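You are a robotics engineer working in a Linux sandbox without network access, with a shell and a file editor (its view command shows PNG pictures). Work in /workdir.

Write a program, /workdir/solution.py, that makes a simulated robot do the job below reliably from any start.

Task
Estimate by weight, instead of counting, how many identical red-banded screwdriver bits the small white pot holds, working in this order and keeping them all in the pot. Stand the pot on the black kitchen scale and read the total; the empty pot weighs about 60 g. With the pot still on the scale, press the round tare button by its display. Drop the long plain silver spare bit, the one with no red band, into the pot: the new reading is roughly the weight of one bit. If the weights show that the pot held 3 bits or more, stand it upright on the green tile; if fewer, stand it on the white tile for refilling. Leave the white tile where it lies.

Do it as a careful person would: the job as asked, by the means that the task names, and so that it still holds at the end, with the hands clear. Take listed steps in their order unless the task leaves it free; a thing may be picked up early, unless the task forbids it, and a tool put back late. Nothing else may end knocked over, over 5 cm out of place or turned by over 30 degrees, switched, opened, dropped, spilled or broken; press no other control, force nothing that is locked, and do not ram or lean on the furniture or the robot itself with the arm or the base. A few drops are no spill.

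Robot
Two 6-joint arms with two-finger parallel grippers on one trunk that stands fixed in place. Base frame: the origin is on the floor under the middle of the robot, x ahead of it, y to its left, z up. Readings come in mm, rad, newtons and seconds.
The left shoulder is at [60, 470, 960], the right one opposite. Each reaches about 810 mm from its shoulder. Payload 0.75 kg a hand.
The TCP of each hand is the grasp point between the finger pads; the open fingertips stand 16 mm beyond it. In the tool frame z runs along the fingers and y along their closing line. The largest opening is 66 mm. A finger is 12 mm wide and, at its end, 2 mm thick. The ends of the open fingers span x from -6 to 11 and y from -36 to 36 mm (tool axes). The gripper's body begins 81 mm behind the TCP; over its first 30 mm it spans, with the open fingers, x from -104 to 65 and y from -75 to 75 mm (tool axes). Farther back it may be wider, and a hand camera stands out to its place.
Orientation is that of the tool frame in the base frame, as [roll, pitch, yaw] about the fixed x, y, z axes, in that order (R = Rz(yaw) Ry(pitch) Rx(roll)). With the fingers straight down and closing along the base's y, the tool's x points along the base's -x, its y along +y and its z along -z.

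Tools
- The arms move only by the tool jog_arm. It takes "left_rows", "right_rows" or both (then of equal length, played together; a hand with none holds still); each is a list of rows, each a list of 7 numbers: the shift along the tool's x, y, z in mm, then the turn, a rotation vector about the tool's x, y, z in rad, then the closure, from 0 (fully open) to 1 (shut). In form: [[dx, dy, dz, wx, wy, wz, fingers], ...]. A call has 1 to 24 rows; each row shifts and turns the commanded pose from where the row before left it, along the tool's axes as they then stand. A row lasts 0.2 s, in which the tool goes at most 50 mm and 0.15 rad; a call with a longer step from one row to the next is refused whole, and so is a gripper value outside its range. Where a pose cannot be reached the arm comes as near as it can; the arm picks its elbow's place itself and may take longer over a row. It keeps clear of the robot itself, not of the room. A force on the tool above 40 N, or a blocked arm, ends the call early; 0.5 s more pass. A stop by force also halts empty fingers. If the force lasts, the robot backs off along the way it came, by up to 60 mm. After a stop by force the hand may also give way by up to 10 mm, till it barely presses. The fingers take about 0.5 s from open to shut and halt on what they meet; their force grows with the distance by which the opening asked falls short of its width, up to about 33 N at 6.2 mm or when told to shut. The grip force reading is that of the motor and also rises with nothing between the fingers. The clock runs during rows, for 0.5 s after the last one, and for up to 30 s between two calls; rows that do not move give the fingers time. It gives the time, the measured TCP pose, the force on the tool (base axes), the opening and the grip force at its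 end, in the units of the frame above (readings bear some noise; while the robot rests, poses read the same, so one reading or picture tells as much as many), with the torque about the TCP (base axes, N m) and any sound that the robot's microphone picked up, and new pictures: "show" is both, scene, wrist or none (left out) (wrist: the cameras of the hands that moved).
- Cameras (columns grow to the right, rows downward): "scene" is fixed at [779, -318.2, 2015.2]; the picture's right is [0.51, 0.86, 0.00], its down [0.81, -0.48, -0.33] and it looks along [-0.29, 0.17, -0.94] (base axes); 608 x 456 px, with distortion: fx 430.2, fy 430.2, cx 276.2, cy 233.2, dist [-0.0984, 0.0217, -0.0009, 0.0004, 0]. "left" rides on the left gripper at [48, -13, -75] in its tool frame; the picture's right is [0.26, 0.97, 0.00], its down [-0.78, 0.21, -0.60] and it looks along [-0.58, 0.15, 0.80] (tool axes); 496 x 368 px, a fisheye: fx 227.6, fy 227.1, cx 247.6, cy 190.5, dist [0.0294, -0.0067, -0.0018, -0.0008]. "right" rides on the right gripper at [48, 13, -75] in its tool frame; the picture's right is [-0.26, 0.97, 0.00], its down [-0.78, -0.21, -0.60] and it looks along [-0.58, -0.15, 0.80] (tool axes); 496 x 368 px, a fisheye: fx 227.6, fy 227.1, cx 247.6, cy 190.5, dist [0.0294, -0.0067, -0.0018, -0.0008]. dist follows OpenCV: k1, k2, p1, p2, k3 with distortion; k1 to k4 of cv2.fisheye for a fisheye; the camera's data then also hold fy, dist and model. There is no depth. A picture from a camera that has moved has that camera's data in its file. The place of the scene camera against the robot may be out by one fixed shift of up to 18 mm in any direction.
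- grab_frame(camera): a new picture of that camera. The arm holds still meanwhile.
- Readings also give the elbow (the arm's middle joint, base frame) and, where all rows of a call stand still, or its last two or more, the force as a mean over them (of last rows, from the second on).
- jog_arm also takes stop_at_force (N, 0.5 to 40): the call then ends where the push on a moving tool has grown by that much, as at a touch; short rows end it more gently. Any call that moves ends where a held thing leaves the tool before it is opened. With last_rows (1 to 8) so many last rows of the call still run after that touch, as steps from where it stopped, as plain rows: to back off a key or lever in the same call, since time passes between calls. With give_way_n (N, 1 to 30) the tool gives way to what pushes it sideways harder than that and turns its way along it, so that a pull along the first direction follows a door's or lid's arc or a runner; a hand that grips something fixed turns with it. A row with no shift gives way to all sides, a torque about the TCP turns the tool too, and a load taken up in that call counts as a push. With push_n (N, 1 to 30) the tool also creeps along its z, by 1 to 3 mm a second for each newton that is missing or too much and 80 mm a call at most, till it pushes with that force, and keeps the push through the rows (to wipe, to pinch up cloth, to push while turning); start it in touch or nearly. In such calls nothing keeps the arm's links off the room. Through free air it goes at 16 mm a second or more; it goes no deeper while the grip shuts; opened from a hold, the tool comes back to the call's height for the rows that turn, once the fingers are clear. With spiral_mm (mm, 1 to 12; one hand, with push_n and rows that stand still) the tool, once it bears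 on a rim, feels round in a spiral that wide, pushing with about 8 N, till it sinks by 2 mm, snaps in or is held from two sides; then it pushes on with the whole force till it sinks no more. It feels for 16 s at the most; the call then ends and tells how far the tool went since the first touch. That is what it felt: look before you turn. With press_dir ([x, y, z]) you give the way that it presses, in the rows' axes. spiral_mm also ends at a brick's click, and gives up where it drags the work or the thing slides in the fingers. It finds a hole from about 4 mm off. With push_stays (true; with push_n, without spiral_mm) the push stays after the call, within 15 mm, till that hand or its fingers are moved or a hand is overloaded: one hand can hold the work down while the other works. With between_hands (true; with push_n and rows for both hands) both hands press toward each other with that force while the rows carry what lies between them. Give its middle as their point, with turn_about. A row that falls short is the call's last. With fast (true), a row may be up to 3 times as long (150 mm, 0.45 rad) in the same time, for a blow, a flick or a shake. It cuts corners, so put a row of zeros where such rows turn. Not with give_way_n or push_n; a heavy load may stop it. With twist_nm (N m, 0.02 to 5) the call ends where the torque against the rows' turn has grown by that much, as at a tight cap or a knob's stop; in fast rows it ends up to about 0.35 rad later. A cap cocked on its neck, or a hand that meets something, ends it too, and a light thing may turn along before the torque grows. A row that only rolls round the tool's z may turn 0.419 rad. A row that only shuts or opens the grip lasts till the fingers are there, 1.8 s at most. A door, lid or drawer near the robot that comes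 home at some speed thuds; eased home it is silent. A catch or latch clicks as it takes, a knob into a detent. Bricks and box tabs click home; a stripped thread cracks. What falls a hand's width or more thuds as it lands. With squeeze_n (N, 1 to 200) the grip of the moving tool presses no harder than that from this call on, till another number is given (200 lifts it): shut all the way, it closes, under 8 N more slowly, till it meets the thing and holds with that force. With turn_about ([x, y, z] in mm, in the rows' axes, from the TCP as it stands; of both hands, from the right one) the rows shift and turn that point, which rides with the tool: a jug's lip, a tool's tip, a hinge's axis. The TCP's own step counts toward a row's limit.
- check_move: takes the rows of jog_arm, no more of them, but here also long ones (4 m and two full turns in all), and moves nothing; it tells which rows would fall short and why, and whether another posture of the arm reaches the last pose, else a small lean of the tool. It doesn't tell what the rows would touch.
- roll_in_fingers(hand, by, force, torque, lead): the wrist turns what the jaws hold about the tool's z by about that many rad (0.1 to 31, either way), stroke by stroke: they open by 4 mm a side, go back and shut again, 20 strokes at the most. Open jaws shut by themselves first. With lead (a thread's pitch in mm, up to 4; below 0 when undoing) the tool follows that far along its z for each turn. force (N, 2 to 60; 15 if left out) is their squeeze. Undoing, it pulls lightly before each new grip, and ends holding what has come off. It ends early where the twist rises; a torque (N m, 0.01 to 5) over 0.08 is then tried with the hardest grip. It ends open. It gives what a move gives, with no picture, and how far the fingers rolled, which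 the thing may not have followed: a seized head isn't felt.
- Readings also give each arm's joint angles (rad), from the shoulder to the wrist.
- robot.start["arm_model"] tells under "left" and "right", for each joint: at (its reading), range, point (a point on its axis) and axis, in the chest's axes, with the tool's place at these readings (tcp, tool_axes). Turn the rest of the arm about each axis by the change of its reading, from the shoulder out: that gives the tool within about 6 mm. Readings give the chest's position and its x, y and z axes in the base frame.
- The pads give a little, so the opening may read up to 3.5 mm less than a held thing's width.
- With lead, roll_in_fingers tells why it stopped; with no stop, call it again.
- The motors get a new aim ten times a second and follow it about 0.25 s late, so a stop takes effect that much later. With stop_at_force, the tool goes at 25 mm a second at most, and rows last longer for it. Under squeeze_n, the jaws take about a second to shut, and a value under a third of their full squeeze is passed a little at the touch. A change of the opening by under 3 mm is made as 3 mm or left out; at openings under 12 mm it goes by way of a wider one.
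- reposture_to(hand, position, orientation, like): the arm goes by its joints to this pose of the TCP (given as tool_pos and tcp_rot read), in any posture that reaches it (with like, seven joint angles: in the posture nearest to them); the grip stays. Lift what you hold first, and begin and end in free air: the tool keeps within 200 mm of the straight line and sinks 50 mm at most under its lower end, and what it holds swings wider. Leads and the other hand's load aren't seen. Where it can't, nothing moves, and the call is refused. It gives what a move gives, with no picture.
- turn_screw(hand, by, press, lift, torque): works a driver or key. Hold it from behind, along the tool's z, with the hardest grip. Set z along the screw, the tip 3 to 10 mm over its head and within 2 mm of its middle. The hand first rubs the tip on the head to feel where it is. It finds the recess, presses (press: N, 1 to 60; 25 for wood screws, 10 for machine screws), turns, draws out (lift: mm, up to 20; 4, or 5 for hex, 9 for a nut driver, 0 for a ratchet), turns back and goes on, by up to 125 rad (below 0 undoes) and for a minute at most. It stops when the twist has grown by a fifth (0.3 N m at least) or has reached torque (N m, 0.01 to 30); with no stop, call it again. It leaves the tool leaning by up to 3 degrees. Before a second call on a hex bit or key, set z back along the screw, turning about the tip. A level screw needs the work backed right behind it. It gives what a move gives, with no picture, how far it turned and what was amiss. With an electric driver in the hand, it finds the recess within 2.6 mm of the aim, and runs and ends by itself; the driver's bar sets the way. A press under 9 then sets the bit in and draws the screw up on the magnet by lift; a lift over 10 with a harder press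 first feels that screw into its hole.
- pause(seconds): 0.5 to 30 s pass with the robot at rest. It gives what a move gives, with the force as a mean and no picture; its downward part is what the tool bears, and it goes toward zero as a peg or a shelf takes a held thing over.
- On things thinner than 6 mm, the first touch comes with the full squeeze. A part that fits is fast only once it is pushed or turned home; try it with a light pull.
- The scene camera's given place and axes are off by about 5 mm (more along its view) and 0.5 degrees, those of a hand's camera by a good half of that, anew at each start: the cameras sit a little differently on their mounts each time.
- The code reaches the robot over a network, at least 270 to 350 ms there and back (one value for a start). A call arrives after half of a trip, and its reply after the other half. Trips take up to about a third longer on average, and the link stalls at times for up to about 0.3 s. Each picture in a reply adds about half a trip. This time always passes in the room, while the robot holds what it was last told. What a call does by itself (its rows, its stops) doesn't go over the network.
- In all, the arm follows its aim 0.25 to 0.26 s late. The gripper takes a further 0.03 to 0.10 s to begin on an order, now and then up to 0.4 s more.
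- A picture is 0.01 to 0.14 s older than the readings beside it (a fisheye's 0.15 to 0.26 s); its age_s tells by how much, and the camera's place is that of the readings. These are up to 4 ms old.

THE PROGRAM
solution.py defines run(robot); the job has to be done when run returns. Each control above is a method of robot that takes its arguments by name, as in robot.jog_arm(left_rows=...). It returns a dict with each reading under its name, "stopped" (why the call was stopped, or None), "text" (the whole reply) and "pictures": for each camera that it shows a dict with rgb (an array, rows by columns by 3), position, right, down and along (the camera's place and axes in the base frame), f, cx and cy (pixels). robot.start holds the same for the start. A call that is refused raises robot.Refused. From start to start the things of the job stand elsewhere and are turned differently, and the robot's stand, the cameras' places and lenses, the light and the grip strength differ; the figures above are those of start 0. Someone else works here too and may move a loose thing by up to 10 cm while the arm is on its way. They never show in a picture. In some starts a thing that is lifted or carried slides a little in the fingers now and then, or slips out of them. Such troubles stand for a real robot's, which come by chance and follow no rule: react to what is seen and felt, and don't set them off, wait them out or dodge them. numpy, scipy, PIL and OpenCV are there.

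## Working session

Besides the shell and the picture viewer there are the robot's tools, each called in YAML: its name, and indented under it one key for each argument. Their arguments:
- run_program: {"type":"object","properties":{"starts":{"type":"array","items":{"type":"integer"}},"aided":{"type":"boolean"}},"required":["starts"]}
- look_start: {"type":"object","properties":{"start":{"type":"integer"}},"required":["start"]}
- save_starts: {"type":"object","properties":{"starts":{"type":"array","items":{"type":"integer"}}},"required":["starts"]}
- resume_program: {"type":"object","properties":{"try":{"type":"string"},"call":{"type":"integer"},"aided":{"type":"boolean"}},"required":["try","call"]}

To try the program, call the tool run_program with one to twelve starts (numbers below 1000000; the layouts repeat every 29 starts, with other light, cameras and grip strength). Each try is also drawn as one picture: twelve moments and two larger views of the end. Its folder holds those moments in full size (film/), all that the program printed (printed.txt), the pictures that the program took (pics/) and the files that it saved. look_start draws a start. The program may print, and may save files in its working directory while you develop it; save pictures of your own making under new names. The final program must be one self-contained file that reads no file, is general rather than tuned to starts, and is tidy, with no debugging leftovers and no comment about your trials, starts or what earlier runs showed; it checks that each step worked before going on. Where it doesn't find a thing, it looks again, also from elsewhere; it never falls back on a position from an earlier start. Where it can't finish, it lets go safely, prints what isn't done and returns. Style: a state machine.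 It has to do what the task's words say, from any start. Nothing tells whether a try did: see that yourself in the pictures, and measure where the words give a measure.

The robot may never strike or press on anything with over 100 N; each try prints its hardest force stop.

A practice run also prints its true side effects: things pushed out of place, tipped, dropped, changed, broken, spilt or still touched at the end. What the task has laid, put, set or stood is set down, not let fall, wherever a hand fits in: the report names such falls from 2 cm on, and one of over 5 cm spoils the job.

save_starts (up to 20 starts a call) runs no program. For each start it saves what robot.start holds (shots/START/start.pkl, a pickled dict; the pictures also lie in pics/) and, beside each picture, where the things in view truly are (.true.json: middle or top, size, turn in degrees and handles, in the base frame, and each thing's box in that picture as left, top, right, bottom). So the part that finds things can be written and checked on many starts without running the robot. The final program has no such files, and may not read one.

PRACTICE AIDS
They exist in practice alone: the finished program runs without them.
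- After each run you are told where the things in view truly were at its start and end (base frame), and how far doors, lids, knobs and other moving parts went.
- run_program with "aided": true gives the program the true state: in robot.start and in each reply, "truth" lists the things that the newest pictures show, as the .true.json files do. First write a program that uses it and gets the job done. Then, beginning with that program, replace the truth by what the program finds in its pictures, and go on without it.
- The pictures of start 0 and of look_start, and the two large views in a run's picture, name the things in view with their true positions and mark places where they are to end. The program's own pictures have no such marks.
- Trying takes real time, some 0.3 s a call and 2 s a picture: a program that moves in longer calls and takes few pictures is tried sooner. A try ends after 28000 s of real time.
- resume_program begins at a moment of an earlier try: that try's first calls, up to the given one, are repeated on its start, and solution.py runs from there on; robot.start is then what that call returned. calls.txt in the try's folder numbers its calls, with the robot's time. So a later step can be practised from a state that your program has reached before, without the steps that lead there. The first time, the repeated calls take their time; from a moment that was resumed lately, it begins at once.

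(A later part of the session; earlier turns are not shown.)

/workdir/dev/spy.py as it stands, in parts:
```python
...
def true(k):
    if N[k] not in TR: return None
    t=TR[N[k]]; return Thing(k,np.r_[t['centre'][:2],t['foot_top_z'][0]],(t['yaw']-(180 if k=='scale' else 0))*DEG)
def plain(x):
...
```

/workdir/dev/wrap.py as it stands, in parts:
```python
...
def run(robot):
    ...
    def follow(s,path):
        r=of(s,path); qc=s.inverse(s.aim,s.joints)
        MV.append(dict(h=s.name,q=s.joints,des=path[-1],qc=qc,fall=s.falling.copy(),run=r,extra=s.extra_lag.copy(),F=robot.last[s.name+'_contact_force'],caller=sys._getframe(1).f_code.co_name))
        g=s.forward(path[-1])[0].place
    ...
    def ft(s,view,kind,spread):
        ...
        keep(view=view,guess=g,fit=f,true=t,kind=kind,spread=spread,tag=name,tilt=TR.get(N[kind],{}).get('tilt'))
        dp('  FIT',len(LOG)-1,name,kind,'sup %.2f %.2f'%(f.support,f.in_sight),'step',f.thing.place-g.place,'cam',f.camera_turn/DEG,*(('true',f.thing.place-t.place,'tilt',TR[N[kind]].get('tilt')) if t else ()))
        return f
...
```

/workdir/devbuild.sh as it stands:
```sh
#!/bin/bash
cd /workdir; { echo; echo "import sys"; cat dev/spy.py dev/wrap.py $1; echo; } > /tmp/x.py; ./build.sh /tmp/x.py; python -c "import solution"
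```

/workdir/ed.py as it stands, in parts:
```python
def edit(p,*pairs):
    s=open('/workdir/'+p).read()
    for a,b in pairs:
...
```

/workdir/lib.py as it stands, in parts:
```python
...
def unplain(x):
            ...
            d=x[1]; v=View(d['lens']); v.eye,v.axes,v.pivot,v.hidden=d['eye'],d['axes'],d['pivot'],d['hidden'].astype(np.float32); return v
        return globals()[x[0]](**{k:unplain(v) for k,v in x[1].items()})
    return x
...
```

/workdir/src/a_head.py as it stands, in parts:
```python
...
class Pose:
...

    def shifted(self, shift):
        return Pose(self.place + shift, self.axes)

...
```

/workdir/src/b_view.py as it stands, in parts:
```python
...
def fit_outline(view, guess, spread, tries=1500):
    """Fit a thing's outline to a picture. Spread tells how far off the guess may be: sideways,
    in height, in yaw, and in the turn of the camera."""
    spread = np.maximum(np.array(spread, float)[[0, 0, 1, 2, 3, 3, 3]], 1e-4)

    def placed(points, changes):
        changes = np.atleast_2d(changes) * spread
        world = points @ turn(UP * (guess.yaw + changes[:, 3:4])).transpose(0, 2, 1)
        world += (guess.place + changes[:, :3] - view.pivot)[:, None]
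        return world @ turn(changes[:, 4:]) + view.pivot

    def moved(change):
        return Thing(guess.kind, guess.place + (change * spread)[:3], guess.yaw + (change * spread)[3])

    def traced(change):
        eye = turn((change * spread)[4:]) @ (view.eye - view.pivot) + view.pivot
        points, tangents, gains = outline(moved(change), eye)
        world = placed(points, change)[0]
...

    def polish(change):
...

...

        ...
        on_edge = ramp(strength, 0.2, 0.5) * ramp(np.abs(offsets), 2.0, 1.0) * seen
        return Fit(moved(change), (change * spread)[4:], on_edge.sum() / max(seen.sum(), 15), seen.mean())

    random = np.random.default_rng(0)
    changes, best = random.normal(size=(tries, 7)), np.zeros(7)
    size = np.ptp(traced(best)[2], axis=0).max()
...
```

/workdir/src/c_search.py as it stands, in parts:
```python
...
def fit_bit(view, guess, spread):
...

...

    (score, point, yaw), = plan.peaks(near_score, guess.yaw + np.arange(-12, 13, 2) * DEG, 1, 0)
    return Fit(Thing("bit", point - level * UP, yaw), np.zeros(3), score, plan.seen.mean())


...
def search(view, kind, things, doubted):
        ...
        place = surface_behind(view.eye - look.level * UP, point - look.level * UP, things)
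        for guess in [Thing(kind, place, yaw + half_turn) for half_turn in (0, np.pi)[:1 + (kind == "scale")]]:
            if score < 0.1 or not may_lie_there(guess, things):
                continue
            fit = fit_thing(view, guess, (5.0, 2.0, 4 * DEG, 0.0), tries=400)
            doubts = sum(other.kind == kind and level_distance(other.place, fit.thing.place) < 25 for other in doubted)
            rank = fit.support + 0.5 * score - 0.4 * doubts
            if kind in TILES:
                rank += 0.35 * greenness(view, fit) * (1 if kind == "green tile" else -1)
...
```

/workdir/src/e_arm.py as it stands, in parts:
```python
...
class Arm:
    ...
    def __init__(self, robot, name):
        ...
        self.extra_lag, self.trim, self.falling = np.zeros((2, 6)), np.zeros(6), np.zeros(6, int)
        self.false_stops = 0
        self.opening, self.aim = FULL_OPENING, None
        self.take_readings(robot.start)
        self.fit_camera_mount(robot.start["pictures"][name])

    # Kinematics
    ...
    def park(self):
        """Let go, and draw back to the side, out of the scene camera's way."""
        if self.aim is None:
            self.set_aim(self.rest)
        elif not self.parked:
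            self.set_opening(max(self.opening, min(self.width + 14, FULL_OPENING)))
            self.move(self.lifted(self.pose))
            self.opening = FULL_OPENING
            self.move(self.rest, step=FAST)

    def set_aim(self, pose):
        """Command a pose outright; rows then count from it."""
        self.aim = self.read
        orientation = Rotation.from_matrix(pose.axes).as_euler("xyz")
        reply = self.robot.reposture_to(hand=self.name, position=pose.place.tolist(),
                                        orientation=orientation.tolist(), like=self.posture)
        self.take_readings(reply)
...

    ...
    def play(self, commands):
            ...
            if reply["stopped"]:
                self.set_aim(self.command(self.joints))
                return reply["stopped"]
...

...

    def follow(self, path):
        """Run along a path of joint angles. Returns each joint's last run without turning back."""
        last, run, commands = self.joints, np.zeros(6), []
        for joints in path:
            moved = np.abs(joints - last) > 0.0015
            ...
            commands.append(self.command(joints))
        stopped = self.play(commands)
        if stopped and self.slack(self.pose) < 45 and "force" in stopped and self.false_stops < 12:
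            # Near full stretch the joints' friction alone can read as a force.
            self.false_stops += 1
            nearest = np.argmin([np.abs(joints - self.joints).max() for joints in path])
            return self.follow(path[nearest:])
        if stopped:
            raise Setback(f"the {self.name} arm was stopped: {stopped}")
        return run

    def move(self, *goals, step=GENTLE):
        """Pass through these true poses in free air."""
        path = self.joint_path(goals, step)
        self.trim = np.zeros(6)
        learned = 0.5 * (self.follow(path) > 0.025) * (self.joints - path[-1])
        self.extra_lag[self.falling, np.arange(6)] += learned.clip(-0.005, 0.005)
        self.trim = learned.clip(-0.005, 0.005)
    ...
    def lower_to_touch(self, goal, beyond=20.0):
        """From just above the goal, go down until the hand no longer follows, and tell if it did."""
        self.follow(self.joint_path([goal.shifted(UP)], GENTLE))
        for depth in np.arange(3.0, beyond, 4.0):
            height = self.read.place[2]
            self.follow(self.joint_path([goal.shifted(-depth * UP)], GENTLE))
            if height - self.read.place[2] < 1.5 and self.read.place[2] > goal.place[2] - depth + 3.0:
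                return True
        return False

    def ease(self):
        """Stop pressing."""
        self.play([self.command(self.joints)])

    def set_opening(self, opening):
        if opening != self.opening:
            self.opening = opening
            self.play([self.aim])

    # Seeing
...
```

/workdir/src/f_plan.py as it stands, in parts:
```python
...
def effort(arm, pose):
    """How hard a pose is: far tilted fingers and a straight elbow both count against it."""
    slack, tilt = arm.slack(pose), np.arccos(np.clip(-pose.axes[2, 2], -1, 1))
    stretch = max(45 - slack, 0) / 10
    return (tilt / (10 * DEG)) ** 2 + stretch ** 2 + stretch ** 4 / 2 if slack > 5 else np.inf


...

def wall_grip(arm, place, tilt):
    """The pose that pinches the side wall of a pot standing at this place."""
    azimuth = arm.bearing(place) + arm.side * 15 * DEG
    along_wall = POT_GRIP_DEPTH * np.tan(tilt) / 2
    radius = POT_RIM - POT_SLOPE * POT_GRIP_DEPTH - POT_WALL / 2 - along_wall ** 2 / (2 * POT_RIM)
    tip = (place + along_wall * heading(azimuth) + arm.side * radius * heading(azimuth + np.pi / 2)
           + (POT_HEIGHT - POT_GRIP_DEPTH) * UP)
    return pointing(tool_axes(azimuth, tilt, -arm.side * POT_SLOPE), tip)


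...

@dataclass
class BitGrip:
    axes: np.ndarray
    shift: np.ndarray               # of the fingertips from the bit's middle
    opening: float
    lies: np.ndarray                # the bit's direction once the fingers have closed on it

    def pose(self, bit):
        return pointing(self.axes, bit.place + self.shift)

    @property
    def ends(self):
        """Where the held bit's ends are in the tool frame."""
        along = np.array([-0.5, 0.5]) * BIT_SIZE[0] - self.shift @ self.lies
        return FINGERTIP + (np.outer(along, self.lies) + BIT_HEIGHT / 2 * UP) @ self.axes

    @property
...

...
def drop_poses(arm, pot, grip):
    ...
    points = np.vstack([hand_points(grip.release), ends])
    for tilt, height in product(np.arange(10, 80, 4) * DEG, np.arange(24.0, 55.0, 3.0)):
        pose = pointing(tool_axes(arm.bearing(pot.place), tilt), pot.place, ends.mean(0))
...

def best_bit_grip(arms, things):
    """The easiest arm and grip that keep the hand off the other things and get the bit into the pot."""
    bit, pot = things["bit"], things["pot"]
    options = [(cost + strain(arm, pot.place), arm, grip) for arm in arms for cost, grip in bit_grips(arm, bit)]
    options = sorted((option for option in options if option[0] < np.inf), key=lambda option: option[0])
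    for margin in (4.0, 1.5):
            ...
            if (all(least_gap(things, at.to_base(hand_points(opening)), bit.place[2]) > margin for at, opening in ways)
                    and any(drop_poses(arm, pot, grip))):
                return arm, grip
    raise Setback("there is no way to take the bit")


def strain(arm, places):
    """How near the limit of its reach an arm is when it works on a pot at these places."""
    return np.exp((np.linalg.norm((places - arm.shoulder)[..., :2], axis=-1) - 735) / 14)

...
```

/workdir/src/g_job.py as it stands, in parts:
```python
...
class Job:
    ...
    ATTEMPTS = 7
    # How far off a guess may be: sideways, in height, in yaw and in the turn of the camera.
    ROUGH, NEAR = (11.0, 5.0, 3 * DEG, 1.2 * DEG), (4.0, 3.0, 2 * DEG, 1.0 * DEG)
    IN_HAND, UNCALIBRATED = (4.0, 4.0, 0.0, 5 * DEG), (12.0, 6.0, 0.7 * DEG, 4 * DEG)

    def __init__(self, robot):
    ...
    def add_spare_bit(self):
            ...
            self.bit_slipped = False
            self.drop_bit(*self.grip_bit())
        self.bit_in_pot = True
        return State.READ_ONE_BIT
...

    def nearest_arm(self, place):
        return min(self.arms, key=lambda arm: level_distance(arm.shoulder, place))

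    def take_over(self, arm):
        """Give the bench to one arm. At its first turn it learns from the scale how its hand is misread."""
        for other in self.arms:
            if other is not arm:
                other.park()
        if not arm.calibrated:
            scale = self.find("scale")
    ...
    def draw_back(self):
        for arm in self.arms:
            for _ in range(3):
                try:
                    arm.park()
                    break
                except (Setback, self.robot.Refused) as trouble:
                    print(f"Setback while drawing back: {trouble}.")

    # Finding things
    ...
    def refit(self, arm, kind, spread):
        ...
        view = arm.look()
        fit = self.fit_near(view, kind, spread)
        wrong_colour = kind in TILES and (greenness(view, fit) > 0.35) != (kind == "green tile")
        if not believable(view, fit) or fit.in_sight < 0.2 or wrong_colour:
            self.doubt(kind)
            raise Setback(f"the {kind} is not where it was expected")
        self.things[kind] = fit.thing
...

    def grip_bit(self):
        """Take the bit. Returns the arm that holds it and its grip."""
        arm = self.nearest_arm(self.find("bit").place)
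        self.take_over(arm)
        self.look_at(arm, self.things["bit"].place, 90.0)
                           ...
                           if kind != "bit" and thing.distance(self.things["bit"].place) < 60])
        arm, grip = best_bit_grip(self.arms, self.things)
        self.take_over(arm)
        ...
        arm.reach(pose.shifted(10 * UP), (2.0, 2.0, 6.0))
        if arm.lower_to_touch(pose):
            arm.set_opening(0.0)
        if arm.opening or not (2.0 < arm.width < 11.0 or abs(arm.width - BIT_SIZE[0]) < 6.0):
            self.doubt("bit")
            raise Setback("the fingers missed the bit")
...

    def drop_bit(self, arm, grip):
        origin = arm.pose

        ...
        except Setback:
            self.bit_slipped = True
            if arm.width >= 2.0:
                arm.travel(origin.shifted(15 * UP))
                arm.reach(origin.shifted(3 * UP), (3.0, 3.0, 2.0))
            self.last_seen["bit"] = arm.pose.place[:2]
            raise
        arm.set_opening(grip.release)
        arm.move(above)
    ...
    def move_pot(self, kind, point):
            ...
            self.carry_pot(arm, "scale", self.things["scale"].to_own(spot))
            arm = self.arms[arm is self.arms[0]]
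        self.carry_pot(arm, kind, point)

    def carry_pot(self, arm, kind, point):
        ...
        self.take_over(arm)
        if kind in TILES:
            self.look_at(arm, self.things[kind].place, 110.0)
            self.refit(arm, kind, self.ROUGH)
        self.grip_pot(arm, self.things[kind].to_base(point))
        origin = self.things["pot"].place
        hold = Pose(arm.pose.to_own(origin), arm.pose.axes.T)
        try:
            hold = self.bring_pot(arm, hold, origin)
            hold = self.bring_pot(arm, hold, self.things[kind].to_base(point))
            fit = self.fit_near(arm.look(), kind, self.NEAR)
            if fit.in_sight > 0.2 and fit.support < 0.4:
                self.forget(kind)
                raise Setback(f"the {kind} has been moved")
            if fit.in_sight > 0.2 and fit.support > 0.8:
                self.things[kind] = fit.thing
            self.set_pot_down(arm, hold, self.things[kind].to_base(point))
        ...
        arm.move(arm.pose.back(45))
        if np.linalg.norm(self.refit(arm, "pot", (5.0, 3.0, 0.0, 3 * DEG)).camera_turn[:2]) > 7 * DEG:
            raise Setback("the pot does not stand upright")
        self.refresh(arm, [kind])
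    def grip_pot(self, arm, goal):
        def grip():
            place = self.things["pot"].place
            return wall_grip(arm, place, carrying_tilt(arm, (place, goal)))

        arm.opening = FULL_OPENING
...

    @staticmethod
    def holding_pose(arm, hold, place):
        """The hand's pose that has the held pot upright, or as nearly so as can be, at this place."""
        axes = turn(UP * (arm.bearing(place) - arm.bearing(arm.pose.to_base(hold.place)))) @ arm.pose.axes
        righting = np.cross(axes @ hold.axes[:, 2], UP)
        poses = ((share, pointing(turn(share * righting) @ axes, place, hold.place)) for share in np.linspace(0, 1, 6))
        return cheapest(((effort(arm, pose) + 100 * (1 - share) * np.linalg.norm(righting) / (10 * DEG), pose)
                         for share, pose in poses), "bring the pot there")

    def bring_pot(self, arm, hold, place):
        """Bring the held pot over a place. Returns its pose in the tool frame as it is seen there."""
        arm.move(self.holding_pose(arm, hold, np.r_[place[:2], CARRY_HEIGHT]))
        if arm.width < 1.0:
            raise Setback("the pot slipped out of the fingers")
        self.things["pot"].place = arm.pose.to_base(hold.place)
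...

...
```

```bash
cd /workdir && cp -r src /tmp/src_012 && cat > /tmp/e.py <<'E'
import sys; sys.path.insert(0,'/workdir')
from ed import edit
edit('src/a_head.py',
('''@dataclass
class Thing:
    kind: str                       # "pot", "scale", "green tile", "white tile" or "bit"
    place: np.ndarray
    yaw: float = 0.0

    def to_base(self, points):
        return np.asarray(points) @ turn(UP * self.yaw).T + self.place

    def to_own(self, points):
        return (np.asarray(points) - self.place) @ turn(UP * self.yaw)
''','''@dataclass
class Thing(Pose):
    kind: str                       # "pot", "scale", "green tile", "white tile" or "bit"

    @classmethod
    def upright(cls, kind, place, yaw=0.0):
        return cls(place, turn(UP * yaw), kind)

    @property
    def yaw(self):
        return np.arctan2(self.axes[1, 0], self.axes[0, 0])
'''),
('''    def shifted(self, shift):''','''    @property
    def slant(self):
        """The angle between the pose's z and the vertical."""
        return np.arccos(min(abs(self.axes[2, 2]), 1.0))

    def shifted(self, shift):'''))
edit('src/b_view.py',
('''    in height, in yaw, and in the turn of the camera."""
    spread = np.maximum(np.array(spread, float)[[0, 0, 1, 2, 3, 3, 3]], 1e-4)

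    def placed(points, changes):
        changes = np.atleast_2d(changes) * spread
        world = points @ turn(UP * (guess.yaw + changes[:, 3:4])).transpose(0, 2, 1)
        world += (guess.place + changes[:, :3] - view.pivot)[:, None]
        return world @ turn(changes[:, 4:]) + view.pivot

    def moved(change):
        return Thing(guess.kind, guess.place + (change * spread)[:3], guess.yaw + (change * spread)[3])

    def traced(change):
        eye = turn((change * spread)[4:]) @ (view.eye - view.pivot) + view.pivot
''','''    in height, in lean, in yaw, and in the turn of the camera."""
    spread = np.diag(np.array(spread, float)[[0, 0, 1, 2, 2, 3, 4, 4, 4]])
    spread = spread[spread.any(1)]

    def placed(points, changes):
        changes = np.atleast_2d(changes) @ spread
        world = points @ (turn(changes[:, 3:6]) @ guess.axes).transpose(0, 2, 1)
        world += (guess.place + changes[:, :3] - view.pivot)[:, None]
        return world @ turn(changes[:, 6:]) + view.pivot

    def moved(change):
        return Thing(guess.place + (change @ spread)[:3], turn((change @ spread)[3:6]) @ guess.axes, guess.kind)

    def traced(change):
        eye = turn((change @ spread)[6:]) @ (view.eye - view.pivot) + view.pivot
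'''),
('(change * spread)[4:], on_edge','(change @ spread)[6:], on_edge'),
('changes, best = random.normal(size=(tries, 7)), np.zeros(7)','changes, best = random.normal(size=(tries, len(spread))), np.zeros(len(spread))'))
edit('src/c_search.py',
('Thing("bit", point - level * UP, yaw)','Thing.upright("bit", point - level * UP, yaw)'),
('''        for guess in [Thing(kind, place, yaw + half_turn) for half_turn in (0, np.pi)[:1 + (kind == "scale")]]:
''','''        for guess in [Thing.upright(kind, place, yaw + half) for half in (0, np.pi)[:1 + (kind == "scale")]]:
'''),
('(5.0, 2.0, 4 * DEG, 0.0), tries=400','(5.0, 2.0, 0.0, 4 * DEG, 0.0), tries=400'),
('''            rank = fit.support + 0.5 * score - 0.4 * doubts
''','''            rank = (fit.support + 0.5 * score) * 0.7 ** doubts
'''))
edit('src/e_arm.py',
('''        self.take_readings(robot.start)
''','''        self.take_readings(robot.start)
        self.home_posture = self.posture
'''),
('''        if self.aim is None:
            self.set_aim(self.rest)
        elif not self.parked:
            self.set_opening(max(self.opening, min(self.width + 14, FULL_OPENING)))
            self.move(self.lifted(self.pose))
            self.opening = FULL_OPENING
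            self.move(self.rest, step=FAST)

    def set_aim(self, pose):
''','''        if self.aim is None:
            self.set_aim(self.rest, self.home_posture)
        elif not self.parked:
            self.set_opening(max(self.opening, min(self.width + 14, FULL_OPENING)))
            try:
                self.move(self.lifted(self.pose))
                self.opening = FULL_OPENING
                self.move(self.rest, step=FAST)
            except Setback:
                self.play([self.read.back(70).shifted(30 * UP)])
                self.set_aim(self.rest, self.home_posture)

    def set_aim(self, pose, posture):
'''),
('orientation=orientation.tolist(), like=self.posture)','orientation=orientation.tolist(), like=posture)'),
('self.set_aim(self.command(self.joints))','self.set_aim(self.command(self.joints), self.posture)'),
('''    def follow(self, path):
        """Run along a path of joint angles. Returns each joint's last run without turning back."""
''','''    def follow(self, path):
        """Run along a path of joint angles. Returns why the arm was stopped, if it was, and each
        joint's last run without turning back."""
'''),
('''        stopped = self.play(commands)
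        if stopped and self.slack(self.pose) < 45 and "force" in stopped and self.false_stops < 12:
            # Near full stretch the joints' friction alone can read as a force.
            self.false_stops += 1
            nearest = np.argmin([np.abs(joints - self.joints).max() for joints in path])
            return self.follow(path[nearest:])
        if stopped:
            raise Setback(f"the {self.name} arm was stopped: {stopped}")
        return run

    def move(self, *goals, step=GENTLE):
        """Pass through these true poses in free air."""
        path = self.joint_path(goals, step)
        self.trim = np.zeros(6)
        learned = 0.5 * (self.follow(path) > 0.025) * (self.joints - path[-1])
''','''        return self.play(commands), run

    def move(self, *goals, step=GENTLE):
        """Pass through these true poses in free air."""
        path = self.joint_path(goals, step)
        self.trim = np.zeros(6)
        stopped, run = self.follow(path)
        for _ in range(3):
            # Near full stretch the joints' friction alone can read as a force.
            if stopped and "force" in stopped and self.slack(self.pose) < 55:
                nearest = np.argmin([np.abs(joints - self.joints).max() for joints in path])
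                stopped, run = self.follow(path[nearest:])
        if stopped:
            raise Setback(f"the {self.name} arm was {stopped}")
        learned = 0.5 * (run > 0.025) * (self.joints - path[-1])
'''),
('''        self.false_stops = 0
''',''),
('''        self.follow(self.joint_path([goal.shifted(UP)], GENTLE))
        for depth in np.arange(3.0, beyond, 4.0):
            height = self.read.place[2]
            self.follow(self.joint_path([goal.shifted(-depth * UP)], GENTLE))
            if height - self.read.place[2] < 1.5 and self.read.place[2] > goal.place[2] - depth + 3.0:
                return True
        return False

    def ease(self):
        """Stop pressing."""
        self.play([self.command(self.joints)])

    def set_opening(self, opening):
        if opening != self.opening:
            self.opening = opening
            self.play([self.aim])
''','''        heights = [self.read.place[2]] * 2
        for depth in np.arange(-3.0, beyond, 3.0):
            stopped, _ = self.follow(self.joint_path([goal.shifted(-depth * UP)], GENTLE))
            heights.append(self.read.place[2])
            lag = heights[-1] - goal.place[2] + depth
            if stopped or (depth > -3.0 and heights[-3] - heights[-1] < 2.2 and lag > 5.0):
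                return True
        return False

    def ease(self, press=0.0):
        """Stop pressing, or press only by so many mm of the joints' give."""
        self.play([self.command(self.joints).shifted(-press * UP)])

    def set_opening(self, opening):
        if opening != self.opening:
            self.opening = opening
            if self.play([self.aim]):
                self.play([self.aim])
'''))
edit('src/f_plan.py',
('''    slack, tilt = arm.slack(pose), np.arccos(np.clip(-pose.axes[2, 2], -1, 1))
    stretch = max(45 - slack, 0) / 10
    return (tilt / (10 * DEG)) ** 2 + stretch ** 2 + stretch ** 4 / 2 if slack > 5 else np.inf
''','''    slack = arm.slack(pose)
    return (pose.slant / (10 * DEG)) ** 2 + (max(45 - slack, 0) / 10) ** 2 if slack > 5 else np.inf
'''),
('''def wall_grip(arm, place, tilt):
    """The pose that pinches the side wall of a pot standing at this place."""
    azimuth''','''def wall_grip(arm, place, tilt, axis=UP):
    """The pose that pinches the side wall of a pot that stands at this place with this axis."""
    azimuth'''),
('''    tip = (place + along_wall * heading(azimuth) + arm.side * radius * heading(azimuth + np.pi / 2)
           + (POT_HEIGHT - POT_GRIP_DEPTH) * UP)
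    return pointing(tool_axes(azimuth, tilt, -arm.side * POT_SLOPE), tip)
''','''    tip = (along_wall * heading(azimuth) + arm.side * radius * heading(azimuth + np.pi / 2)
           + (POT_HEIGHT - POT_GRIP_DEPTH) * UP)
    return pointing(tool_axes(azimuth, tilt, -arm.side * POT_SLOPE), place + turn(np.cross(UP, axis)) @ tip)
'''),
('product(np.arange(10, 80, 4) * DEG, np.arange(24.0, 55.0, 3.0))','product(TILTS, np.arange(24.0, 55.0, 3.0))'),
('''def best_bit_grip(arms, things):
    """The easiest arm and grip that keep the hand off the other things and get the bit into the pot."""
    bit, pot = things["bit"], things["pot"]
    options = [(cost + strain(arm, pot.place), arm, grip) for arm in arms for cost, grip in bit_grips(arm, bit)]
''','''def reaches_into(arm, pot):
    return strain(arm, pot.place) < 3


def best_bit_grip(arms, things):
    """The easiest arm and grip that keep the hand off the other things, at best of an arm that
    reaches into the pot."""
    bit, pot = things["bit"], things["pot"]
    options = [(cost + 60 * (not reaches_into(arm, pot)), arm, grip)
               for arm in arms for cost, grip in bit_grips(arm, bit)]
'''),
('''                    and any(drop_poses(arm, pot, grip))):
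                return arm, grip
    raise Setback("there is no way to take the bit")
''','''                    and (not reaches_into(arm, pot) or any(drop_poses(arm, pot, grip)))):
                return arm, grip
    raise Setback("there is no way to take the bit")


def relay_poses(arm, other, grip, things):
    """Poses that lay the held bit on the bench in line with the other arm, each with the bit as
    it then lies, and their cost."""
    spots = free_spots(things)
    spots = spots[spots[:, 2] == BENCH_Z]
    for spot in spots[np.argsort(strain(other, spots) + 4 * strain(arm, spots))[:12]]:
        for half_turn, aside, roll in product((0, np.pi), np.array([-15, 0, 15]) * DEG, np.arange(-30, 31, 5) * DEG):
            yaw = other.bearing(spot) + half_turn + aside
            axes = turn(UP * (yaw - np.arctan2(*grip.lies[1::-1]))) @ turn(grip.lies * roll) @ grip.axes
            pose = pointing(axes, spot + BIT_HEIGHT / 2 * UP, grip.ends.mean(0))
            twist = np.linalg.norm(turn_vector(tool_axes(arm.bearing(spot)).T @ axes))
            yield (effort(arm, pose.shifted(25 * UP)) + 10 * strain(other, spot) + 4 * twist ** 2 + 4 * abs(aside),
                   (pose, Thing.upright("bit", spot, yaw)))
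'''),
('- 735) / 14)','- 732) / 14)'))
edit('src/g_job.py',
('''    # How far off a guess may be: sideways, in height, in yaw and in the turn of the camera.
    ROUGH, NEAR = (11.0, 5.0, 3 * DEG, 1.2 * DEG), (4.0, 3.0, 2 * DEG, 1.0 * DEG)
    IN_HAND, UNCALIBRATED = (4.0, 4.0, 0.0, 5 * DEG), (12.0, 6.0, 0.7 * DEG, 4 * DEG)
''','''    # How far off a guess may be: sideways, in height, in lean, in yaw and in the turn of the camera.
    UNCALIBRATED = (12.0, 6.0, 0.0, 0.7 * DEG, 4 * DEG)
    ROUGH = (11.0, 5.0, 0.0, 3 * DEG, 1.2 * DEG)
    NEAR = (4.0, 3.0, 0.0, 2 * DEG, 1.0 * DEG)
    LEANING = (10.0, 6.0, 9 * DEG, 0.0, 0.0)
    IN_HAND = (4.0, 6.0, 0.0, 0.0, 5 * DEG)
'''),
('''            self.drop_bit(*self.grip_bit())
''','''            arm, grip = self.grip_bit(self.arms)
            if not reaches_into(arm, self.things["pot"]):
                self.pass_bit(arm, grip)
                arm, grip = self.grip_bit([self.other(arm)])
            self.drop_bit(arm, grip)
'''),
('''    def nearest_arm(self, place):
        return min(self.arms, key=lambda arm: level_distance(arm.shoulder, place))
''','''    def nearest_arm(self, place, arms=None):
        return min(arms or self.arms, key=lambda arm: level_distance(arm.shoulder, place))

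    def other(self, arm):
        return self.arms[arm is self.arms[0]]
'''),
('''        for other in self.arms:
            if other is not arm:
                other.park()
''','''        self.other(arm).park()
'''),
('''            for _ in range(3):
                try:
                    arm.park()
                    break
                except (Setback, self.robot.Refused) as trouble:
                    print(f"Setback while drawing back: {trouble}.")
''','''            try:
                arm.park()
            except (Setback, self.robot.Refused) as trouble:
                print(f"Setback while drawing back: {trouble}.")
'''),
('''        fit = self.fit_near(view, kind, spread)
        wrong_colour''','''        fit = self.fit_near(view, kind, spread)
        if kind == "pot" and fit.support < 0.8:
            leaning = self.fit_near(view, kind, self.LEANING)
            fit = leaning if leaning.support > fit.support + 0.12 else fit
        wrong_colour'''),
('''    def grip_bit(self):
        """Take the bit. Returns the arm that holds it and its grip."""
        arm = self.nearest_arm(self.find("bit").place)
''','''    def grip_bit(self, arms):
        """Take the bit with one of these arms. Returns that arm and its grip."""
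        arm = self.nearest_arm(self.find("bit").place, arms)
'''),
('best_bit_grip(self.arms, self.things)','best_bit_grip(arms, self.things)'),
('''        if arm.lower_to_touch(pose):
            arm.set_opening(0.0)
''','''        if arm.lower_to_touch(pose):
            arm.ease(press=3.0)
            arm.set_opening(0.0)
'''),
('''    def drop_bit(self, arm, grip):
''','''    @staticmethod
    def lay_bit(arm, grip, pose):
        arm.move(pose.shifted(28 * UP))
        arm.reach(pose.shifted(10 * UP), (3.0, 3.0, 6.0))
        arm.lower_to_touch(pose)
        arm.ease(press=-2.0)
        arm.set_opening(grip.release)
        arm.move(arm.pose.back(30))

    def pass_bit(self, arm, grip):
        """Lay the held bit down within the other arm's reach."""
        pose, bit = cheapest(relay_poses(arm, self.other(arm), grip, self.things), "pass the bit on")
        arm.move(arm.pose.shifted(28 * UP))
        self.lay_bit(arm, grip, pose)
        self.things["bit"] = bit

    def drop_bit(self, arm, grip):
'''),
('''            self.bit_slipped = True
            if arm.width >= 2.0:
                arm.travel(origin.shifted(15 * UP))
                arm.reach(origin.shifted(3 * UP), (3.0, 3.0, 2.0))
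            self.last_seen["bit"] = arm.pose.place[:2]
            raise
''','''            self.bit_slipped, self.last_seen["bit"] = True, arm.pose.place[:2]
            if arm.width >= 2.0:
                arm.travel(origin.shifted(60 * UP))
                self.lay_bit(arm, grip, origin)
            raise
'''),
('''            arm = self.arms[arm is self.arms[0]]
        self.carry_pot''','''            arm = self.other(arm)
        self.carry_pot'''),
('''        if kind in TILES:
            self.look_at(arm, self.things[kind].place, 110.0)
            self.refit(arm, kind, self.ROUGH)
        self.grip_pot(arm, self.things[kind].to_base(point))
        origin = self.things["pot"].place
        hold = Pose(arm.pose.to_own(origin), arm.pose.axes.T)
        try:
            hold = self.bring_pot(arm, hold, origin)
            hold = self.bring_pot(arm, hold, self.things[kind].to_base(point))
            fit = self.fit_near(arm.look(), kind, self.NEAR)
''','''        if kind in TILES:
            goal = self.things[kind].to_base(point)
            arm.opening = FULL_OPENING
            arm.travel(wall_grip(arm, goal, carrying_tilt(arm, (self.things["pot"].place, goal))).back(100))
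            self.refit(arm, kind, self.ROUGH)
        self.grip_pot(arm, self.things[kind].to_base(point))
        origin = self.things["pot"].place
        hold = Pose(arm.pose.to_own(origin), arm.pose.axes.T @ self.things["pot"].axes)
        try:
            hold = self.bring_pot(arm, hold, origin)
            if hold.to_own(FINGERTIP)[2] > POT_HEIGHT - POT_GRIP_DEPTH / 2 or arm.width < 2.2:
                raise Setback("the pot is sliding out of the fingers")
            hold = self.bring_pot(arm, hold, self.things[kind].to_base(point))
            fit = self.fit_near(arm.look(), kind, self.ROUGH if kind in TILES else self.NEAR)
'''),
('''        if np.linalg.norm(self.refit(arm, "pot", (5.0, 3.0, 0.0, 3 * DEG)).camera_turn[:2]) > 7 * DEG:
''','''        if self.refit(arm, "pot", self.NEAR).thing.slant > 8 * DEG:
'''),
('''            place = self.things["pot"].place
            return wall_grip(arm, place, carrying_tilt(arm, (place, goal)))
''','''            pot = self.things["pot"]
            return wall_grip(arm, pot.place, carrying_tilt(arm, (pot.place, goal)), pot.axes[:, 2])
'''),
('''        self.things["pot"].place = arm.pose.to_base(hold.place)
        fit = self.fit_near(arm.look(), "pot", self.IN_HAND)
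        if fit.support < 0.45:
            return hold
        seen_from = Pose(arm.pose.place, turn(fit.camera_turn) @ arm.pose.axes)
        return Pose(seen_from.to_own(fit.thing.place), seen_from.axes.T)
''','''        self.things["pot"] = Thing(arm.pose.to_base(hold.place), arm.pose.axes @ hold.axes, "pot")
        fit = self.fit_near(arm.look(), "pot", self.IN_HAND)
        if fit.support < 0.45:
            return hold
        seen_from = Pose(arm.pose.place, turn(fit.camera_turn) @ arm.pose.axes)
        return Pose(seen_from.to_own(fit.thing.place), seen_from.axes.T @ fit.thing.axes)
'''),
('''        self.things["pot"].place = arm.pose.to_base(hold.place)
        arm.set_opening(POT_OPENING)''','''        self.things["pot"] = Thing.upright("pot", arm.pose.to_base(hold.place))
        arm.set_opening(POT_OPENING)'''))
edit('dev/spy.py',("return Thing(k,np.r_","return Thing.upright(k,np.r_"))
edit('dev/wrap.py',("r=of(s,path); qc","r=of(s,path); qc"),("run=r,extra","run=r[1],extra"),("'cam',f.camera_turn/DEG,","'cam',f.camera_turn/DEG,*(['slant %.0f'%(f.thing.slant/DEG)] if f.thing.slant>.02 else []),"))
edit('lib.py',("        return globals()[x[0]]","        if x[0]=='Thing' and 'yaw' in x[1]: return Thing.upright(**x[1])\n        return globals()[x[0]]"))
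E
python /tmp/e.py && ./devbuild.sh && sed -i "s/Thing('/Thing.upright('/g" t_*.py && cat > t3.py <<'E'
from lib import *
from geo import load
class R:
    def __init__(s,S): s.start=S
S,T=load(0); arms=[Arm(R(S),n) for n in('right','left')]
import time
th={'scale':Thing.upright('scale',np.array([620.,133,860])),'pot':Thing.upright('pot',np.array([591,93,878.]))}
for p,yaw in(((532,-221),104),((536,-185),37),((590,-156),87),((620,-250),20),((600,-150),150),((640,-180),40)):
    th['bit']=Thing.upright('bit',np.array([*p,860.]),yaw*DEG); t0=time.time()
    arm,g=best_bit_grip(arms,th); pose,bit=cheapest(relay_poses(arm,arms[1],g,th),''); t1=time.time()-t0
    pts=pose.to_base(hand_points(g.release))
    print(arm.name,'grip slant %.0f'%(g.pose(th['bit']).slant/DEG),'-> ',bit.place,'yaw %.0f slant %.0f slack %.0f'%(bit.yaw/DEG,pose.slant/DEG,arm.slack(pose.shifted(25*UP))),'low %.1f gap %.1f'%(pts[:,2].min(),least_gap(th,pts,860)),'t %.1f'%t1,end=' | ')
    arm.joints=arm.inverse(g.pose(th['bit']),arm.zero.copy()); arm.pose=g.pose(th['bit']); P=np.array(arm.joint_path([pose.shifted(28*UP)],18)); print(P[-1],np.abs(np.diff(P,axis=0)).max(),end=' | ')
    th['bit']=bit; a2,g2=best_bit_grip(arms,th); print(a2.name,'%.0f'%(g2.pose(bit).slant/DEG),g2.opening)
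E
python t3.py
```

```text
right grip slant 0 ->  [547. -48. 860.] yaw -32 slant 25 slack 33 low 856.5 gap 59.8 t 0.4 | [0.7 0.8 0.8 0.2 1.1 1.2] 0.06196251009693188 | left 40 22.0
right grip slant 5 ->  [547. -48. 860.] yaw -32 slant 25 slack 39 low 856.1 gap 58.7 t 0.4 | [0.7 0.8 0.9 0.1 1.  1.2] 0.06374418313282137 | left 40 22.0
right grip slant 21 ->  [547. -42. 860.] yaw -31 slant 30 slack 40 low 855.4 gap 47.9 t 0.4 | [ 0.8  0.8  0.9 -0.3  1.   1.5] 0.07265681914873434 | left 40 22.0
right grip slant 15 ->  [547. -36. 860.] yaw -31 slant 29 slack 40 low 855.4 gap 44.9 t 0.4 | [ 0.8  0.8  0.9 -0.2  0.9  1.4] 0.07838832680066066 | left 40 22.0
right grip slant 26 ->  [547. -42. 860.] yaw 149 slant 33 slack 40 low 854.8 gap 46.4 t 0.4 | [ 0.8  0.8  0.9 -0.4  1.   1.6] 0.04933920863733321 | left 40 22.0
right grip slant 25 ->  [547. -48. 860.] yaw -32 slant 32 slack 37 low 855.1 gap 50.2 t 0.4 | [ 0.8  0.8  0.9 -0.4  1.   1.6] 0.07919221525433418 | left 40 22.0
```

run_program:
  starts: [0,7,8,22,23,15]
  aided: true

```text
start 0: the program ran to its end; ended at 712 s after 342 calls; force stops 0; side effects: none; picture: runs/013_start0/film.png
truly, at the start (base frame, mm): glue pot middle [608.0, -70.0, 885.0], turned -51.0 degrees; kitchen scale pan top [620.0, 115.0, 878.0], turned 180.0 degrees; kitchen scale tare button middle [565.0, 219.0, 879.0], slid to -0.0 (shut 0.0, open 2.0); long driver bit middle [532.0, -221.0, 863.0], turned 104.0 degrees; green subway tile middle [632.0, 408.0, 864.0], turned 65.0 degrees; white subway tile middle [624.0, -375.0, 864.0], turned -8.0 degrees; kitchen scale middle [620.0, 133.0, 869.0], turned 180.0 degrees; driver bit middle [597.0, -73.0, 873.0], turned -51.0 degrees; driver bit middle [605.0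, -66.0, 873.0], turned -51.0 degrees; driver bit middle [614.0, -60.0, 873.0], turned -51.0 degrees
truly, at the end (base frame, mm): glue pot middle [592.0, 93.0, 903.0], turned -36.0 degrees; kitchen scale pan top [620.0, 115.0, 878.0], turned 180.0 degrees; kitchen scale tare button middle [565.0, 219.0, 879.0], slid to -0.0 (shut 0.0, open 2.0); long driver bit middle [559.0, -69.0, 863.0], turned -39.0 degrees; green subway tile middle [632.0, 408.0, 864.0], turned 65.0 degrees; white subway tile middle [624.0, -375.0, 864.0], turned -8.0 degrees; patched panel middle [620.0, 730.0, 869.0], turned -90.0 degrees
truly, parts that move: kitchen scale tare button slides from 0 (shut) to 2 (open) mm: -0 at the start, -0 to 2 on the way, -0 at the end; trim bench middle drawer slides from 0 (shut) to 360 (open) mm: 0 at the start, 0 to 0 on the way, 0 at the end; trim bench right drawer slides from 0 (shut) to 360 (open) mm: 0 at the start, 0 to 0 on the way, 0 at the end
[103] The pot with its bits weighs 126 g.
[162] Setback while trying to drop the spare bit into the pot: the fingers missed the bit.
[282] Setback while trying to drop the spare bit into the pot: the left arm cannot reach there.
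[365] Setback while trying to drop the spare bit into the pot: the left arm cannot reach there.
[450] Setback while trying to drop the spare bit into the pot: the left arm cannot reach there.
[536] Setback while trying to drop the spare bit into the pot: the left arm cannot reach there.
[620] Setback while trying to drop the spare bit into the pot: the left arm cannot reach there.
[703] Setback while trying to drop the spare bit into the pot: the left arm cannot reach there.
[712] Not done: drop the spare bit into the pot; read the weight of one bit; stand the pot on its tile.

start 7: the program ran to its end; ended at 529 s after 256 calls; force stops 0; side effects: none; picture: runs/013_start7/film.png
truly, at the start (base frame, mm): glue pot middle [567.0, -33.0, 885.0], turned 179.0 degrees; kitchen scale pan top [620.0, 114.0, 878.0], turned 180.0 degrees; kitchen scale tare button middle [565.0, 218.0, 879.0], slid to -0.0 (shut 0.0, open 2.0); long driver bit middle [536.0, -185.0, 863.0], turned -143.0 degrees; green subway tile middle [622.0, 335.0, 864.0], turned 95.0 degrees; white subway tile middle [686.0, -412.0, 864.0], turned 71.0 degrees; kitchen scale middle [620.0, 132.0, 869.0], turned 180.0 degrees; driver bit middle [572.0, -22.0, 873.0], turned 179.0 degrees; driver bit middle [572.0, -33.0, 873.0], turned 179.0 degrees; driver bit middle [571.0, -44.0, 873.0], turned 179.0 degrees
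truly, at the end (base frame, mm): glue pot middle [624.0, 333.0, 893.0], turned -134.0 degrees; kitchen scale pan top [620.0, 114.0, 878.0], turned 180.0 degrees; kitchen scale tare button middle [565.0, 218.0, 879.0], slid to -0.0 (shut 0.0, open 2.0); long driver bit middle [618.0, 328.0, 887.0], turned 131.0 degrees; green subway tile middle [622.0, 335.0, 864.0], turned 95.0 degrees; white subway tile middle [686.0, -412.0, 864.0], turned 71.0 degrees; patched panel middle [620.0, 630.0, 869.0], turned -90.0 degrees; driver bit middle [619.0, 343.0, 881.0], turned -124.0 degrees
truly, parts that move: kitchen scale tare button slides from 0 (shut) to 2 (open) mm: -0 at the start, -0 to 2 on the way, -0 at the end; trim bench middle drawer slides from 0 (shut) to 360 (open) mm: 0 at the start, 0 to 0 on the way, 0 at the end; trim bench right drawer slides from 0 (shut) to 360 (open) mm: 0 at the start, 0 to 0 on the way, 0 at the end; trim bench left drawer slides from 0 (shut) to 360 (open) mm: 0 at the start, 0 to 0 on the way, 0 at the end
[75] The pot with its bits weighs 126 g.
[207] Setback while trying to drop the spare bit into the pot: the left arm cannot reach there.
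[289] Setback while trying to drop the spare bit into the pot: the left arm cannot reach there.
[372] Setback while trying to drop the spare bit into the pot: the left arm cannot reach there.
[425] Setback while trying to drop the spare bit into the pot: the bit is not where it was expected.
[484] One bit weighs 11 g, so the pot held about 6 bits.
[523] The pot stands on the green tile.
[529] Done.

start 8: the program ran to its end; ended at 246 s after 120 calls; force stops 0; side effects: none; picture: runs/013_start8/film.png
truly, at the start (base frame, mm): glue pot middle [568.0, -218.0, 885.0], turned 166.0 degrees; kitchen scale pan top [620.0, -60.0, 878.0], turned -180.0 degrees; kitchen scale tare button middle [565.0, 44.0, 879.0], slid to -0.0 (shut 0.0, open 2.0); long driver bit middle [512.0, -308.0, 863.0], turned 121.0 degrees; green subway tile middle [563.0, 342.0, 864.0], turned -23.0 degrees; white subway tile middle [578.0, -403.0, 864.0], turned -15.0 degrees; driver bit middle [570.0, -230.0, 873.0], turned 166.0 degrees; driver bit middle [572.0, -219.0, 873.0], turned 166.0 degrees; driver bit middle [575.0, -208.0, 873.0], turned 166.0 degrees; kitchen scale middle [620.0, -42.0, 869.0], turned -180.0 degrees
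truly, at the end (base frame, mm): glue pot middle [564.0, 346.0, 893.0], turned -156.0 degrees; kitchen scale pan top [620.0, -60.0, 878.0], turned 180.0 degrees; kitchen scale tare button middle [565.0, 44.0, 879.0], slid to -0.0 (shut 0.0, open 2.0); long driver bit middle [565.0, 352.0, 887.0], turned -110.0 degrees; green subway tile middle [563.0, 342.0, 864.0], turned -23.0 degrees; white subway tile middle [578.0, -403.0, 864.0], turned -15.0 degrees; driver bit middle [563.0, 359.0, 881.0], turned -155.0 degrees; patched panel middle [620.0, 580.0, 869.0], turned -90.0 degrees; driver bit middle [570.0, 336.0, 881.0], turned -156.0 degrees
truly, parts that move: kitchen scale tare button slides from 0 (shut) to 2 (open) mm: -0 at the start, -0 to 1 on the way, -0 at the end; trim bench middle drawer slides from 0 (shut) to 360 (open) mm: 0 at the start, 0 to 0 on the way, 0 at the end; trim bench right drawer slides from 0 (shut) to 360 (open) mm: 0 at the start, 0 to 0 on the way, 0 at the end; trim bench left drawer slides from 0 (shut) to 360 (open) mm: 0 at the start, 0 to 0 on the way, 0 at the end
[75] The pot with its bits weighs 126 g.
[124] Setback while trying to drop the spare bit into the pot: the bit is not where it was expected.
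[201] One bit weighs 11 g, so the pot held about 6 bits.
[239] The pot stands on the green tile.
[246] Done.

start 22: the program ran to its end; ended at 216 s after 127 calls; force stops 0; side effects: none; picture: runs/013_start22/film.png
truly, at the start (base frame, mm): glue pot middle [617.0, -355.0, 885.0], turned 36.0 degrees; kitchen scale pan top [620.0, -138.0, 878.0], turned 180.0 degrees; kitchen scale tare button middle [565.0, -34.0, 879.0], slid to -0.0 (shut 0.0, open 2.0); long driver bit middle [516.0, -395.0, 863.0], turned -102.0 degrees; green subway tile middle [657.0, 188.0, 864.0], turned -178.0 degrees; white subway tile middle [654.0, -510.0, 864.0], turned 119.0 degrees; patched panel middle [620.0, 530.0, 869.0], turned -90.0 degrees
truly, at the end (base frame, mm): glue pot middle [660.0, 186.0, 893.0], turned 77.0 degrees; kitchen scale pan top [620.0, -138.0, 878.0], turned 180.0 degrees; kitchen scale tare button middle [565.0, -34.0, 879.0], slid to -0.0 (shut 0.0, open 2.0); long driver bit middle [665.0, 190.0, 875.0], turned -104.0 degrees; green subway tile middle [657.0, 188.0, 864.0], turned -178.0 degrees; white subway tile middle [654.0, -510.0, 864.0], turned 119.0 degrees; patched panel middle [620.0, 530.0, 869.0], turned -90.0 degrees
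truly, parts that move: kitchen scale tare button slides from 0 (shut) to 2 (open) mm: -0 at the start, -0 to 2 on the way, -0 at the end; trim bench middle drawer slides from 0 (shut) to 360 (open) mm: 0 at the start, 0 to 0 on the way, 0 at the end; trim bench right drawer slides from 0 (shut) to 360 (open) mm: 0 at the start, 0 to 0 on the way, 0 at the end; trim bench left drawer slides from 0 (shut) to 360 (open) mm: 0 at the start, 0 to 0 on the way, 0 at the end
[54] The pot with its bits weighs 126 g.
[128] One bit weighs 11 g, so the pot held about 6 bits.
[209] The pot stands on the green tile.
[215] Done.

start 23: the program ran to its end; ended at 211 s after 125 calls; force stops 0; side effects: none; picture: runs/013_start23/film.png
truly, at the start (base frame, mm): glue pot middle [653.0, -329.0, 885.0], turned -17.0 degrees; kitchen scale pan top [620.0, -160.0, 878.0], turned -180.0 degrees; kitchen scale tare button middle [565.0, -56.0, 879.0], slid to -0.0 (shut 0.0, open 2.0); long driver bit middle [568.0, -426.0, 863.0], turned 23.0 degrees; green subway tile middle [589.0, 204.0, 864.0], turned -52.0 degrees; white subway tile middle [723.0, -604.0, 864.0], turned -89.0 degrees; patched panel middle [620.0, 480.0, 869.0], turned -90.0 degrees
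truly, at the end (base frame, mm): glue pot middle [591.0, 203.0, 893.0], turned 23.0 degrees; kitchen scale pan top [619.0, -159.0, 878.0], turned -179.0 degrees; kitchen scale tare button middle [563.0, -55.0, 879.0], slid to -0.0 (shut 0.0, open 2.0); long driver bit middle [602.0, 196.0, 887.0], turned 45.0 degrees; green subway tile middle [589.0, 204.0, 864.0], turned -52.0 degrees; white subway tile middle [723.0, -604.0, 864.0], turned -89.0 degrees; patched panel middle [620.0, 480.0, 869.0], turned -90.0 degrees
truly, parts that move: kitchen scale tare button slides from 0 (shut) to 2 (open) mm: -0 at the start, -0 to 2 on the way, -0 at the end; trim bench middle drawer slides from 0 (shut) to 360 (open) mm: 0 at the start, 0 to 0 on the way, 0 at the end; trim bench right drawer slides from 0 (shut) to 360 (open) mm: 0 at the start, 0 to 0 on the way, 0 at the end; trim bench left drawer slides from 0 (shut) to 360 (open) mm: 0 at the start, 0 to 0 on the way, 0 at the end
[55] The pot with its bits weighs 126 g.
[121] One bit weighs 11 g, so the pot held about 6 bits.
[205] The pot stands on the green tile.
[211] Done.

start 15: the program ran to its end; ended at 243 s after 133 calls; force stops 0; side effects: none; picture: runs/013_start15/film.png
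truly, at the start (base frame, mm): glue pot middle [621.0, -247.0, 885.0], turned 174.0 degrees; kitchen scale pan top [620.0, -97.0, 878.0], turned 180.0 degrees; kitchen scale tare button middle [565.0, 7.0, 879.0], slid to -0.0 (shut 0.0, open 2.0); long driver bit middle [509.0, -289.0, 863.0], turned 83.0 degrees; green subway tile middle [568.0, 145.0, 864.0], turned 95.0 degrees; white subway tile middle [619.0, -398.0, 864.0], turned 124.0 degrees; driver bit middle [624.0, -259.0, 873.0], turned 174.0 degrees; driver bit middle [625.0, -248.0, 873.0], turned 174.0 degrees; driver bit middle [627.0, -237.0, 873.0], turned 174.0 degrees; kitchen scale middle [620.0, -79.0, 869.0], turned 180.0 degrees
truly, at the end (base frame, mm): glue pot middle [592.0, -78.0, 903.0], turned -160.0 degrees; kitchen scale pan top [620.0, -97.0, 878.0], turned 180.0 degrees; kitchen scale tare button middle [565.0, 7.0, 879.0], slid to -0.0 (shut 0.0, open 2.0); long driver bit middle [596.0, -72.0, 897.0], turned 43.0 degrees; green subway tile middle [568.0, 145.0, 864.0], turned 95.0 degrees; white subway tile middle [619.0, -398.0, 864.0], turned 124.0 degrees; patched panel middle [620.0, 430.0, 869.0], turned -90.0 degrees
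truly, parts that move: kitchen scale tare button slides from 0 (shut) to 2 (open) mm: -0 at the start, -0 to 2 on the way, -0 at the end; trim bench middle drawer slides from 0 (shut) to 360 (open) mm: 0 at the start, 0 to 0 on the way, 0 at the end; trim bench right drawer slides from 0 (shut) to 360 (open) mm: 0 at the start, 0 to 0 on the way, 0 at the end; trim bench left drawer slides from 0 (shut) to 360 (open) mm: 0 at the start, 0 to 0 on the way, 0 at the end
[76] The pot with its bits weighs 126 g.
[166] One bit weighs 11 g, so the pot held about 6 bits.
[205] Setback while trying to stand the pot on its tile: there is no way to carry the pot.
[243] Setback while trying to stand the pot on its tile: there is no way to carry the pot.
[243] Setback while trying to stand the pot on its tile: there is no way to carry the pot.
[243] Setback while trying to stand the pot on its tile: there is no way to carry the pot.
[243] Setback while trying to stand the pot on its tile: there is no way to carry the pot.
[243] Setback while trying to stand the pot on its tile: there is no way to carry the pot.
[243] Setback while trying to stand the pot on its tile: there is no way to carry the pot.
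[243] Not done: stand the pot on its tile.
```

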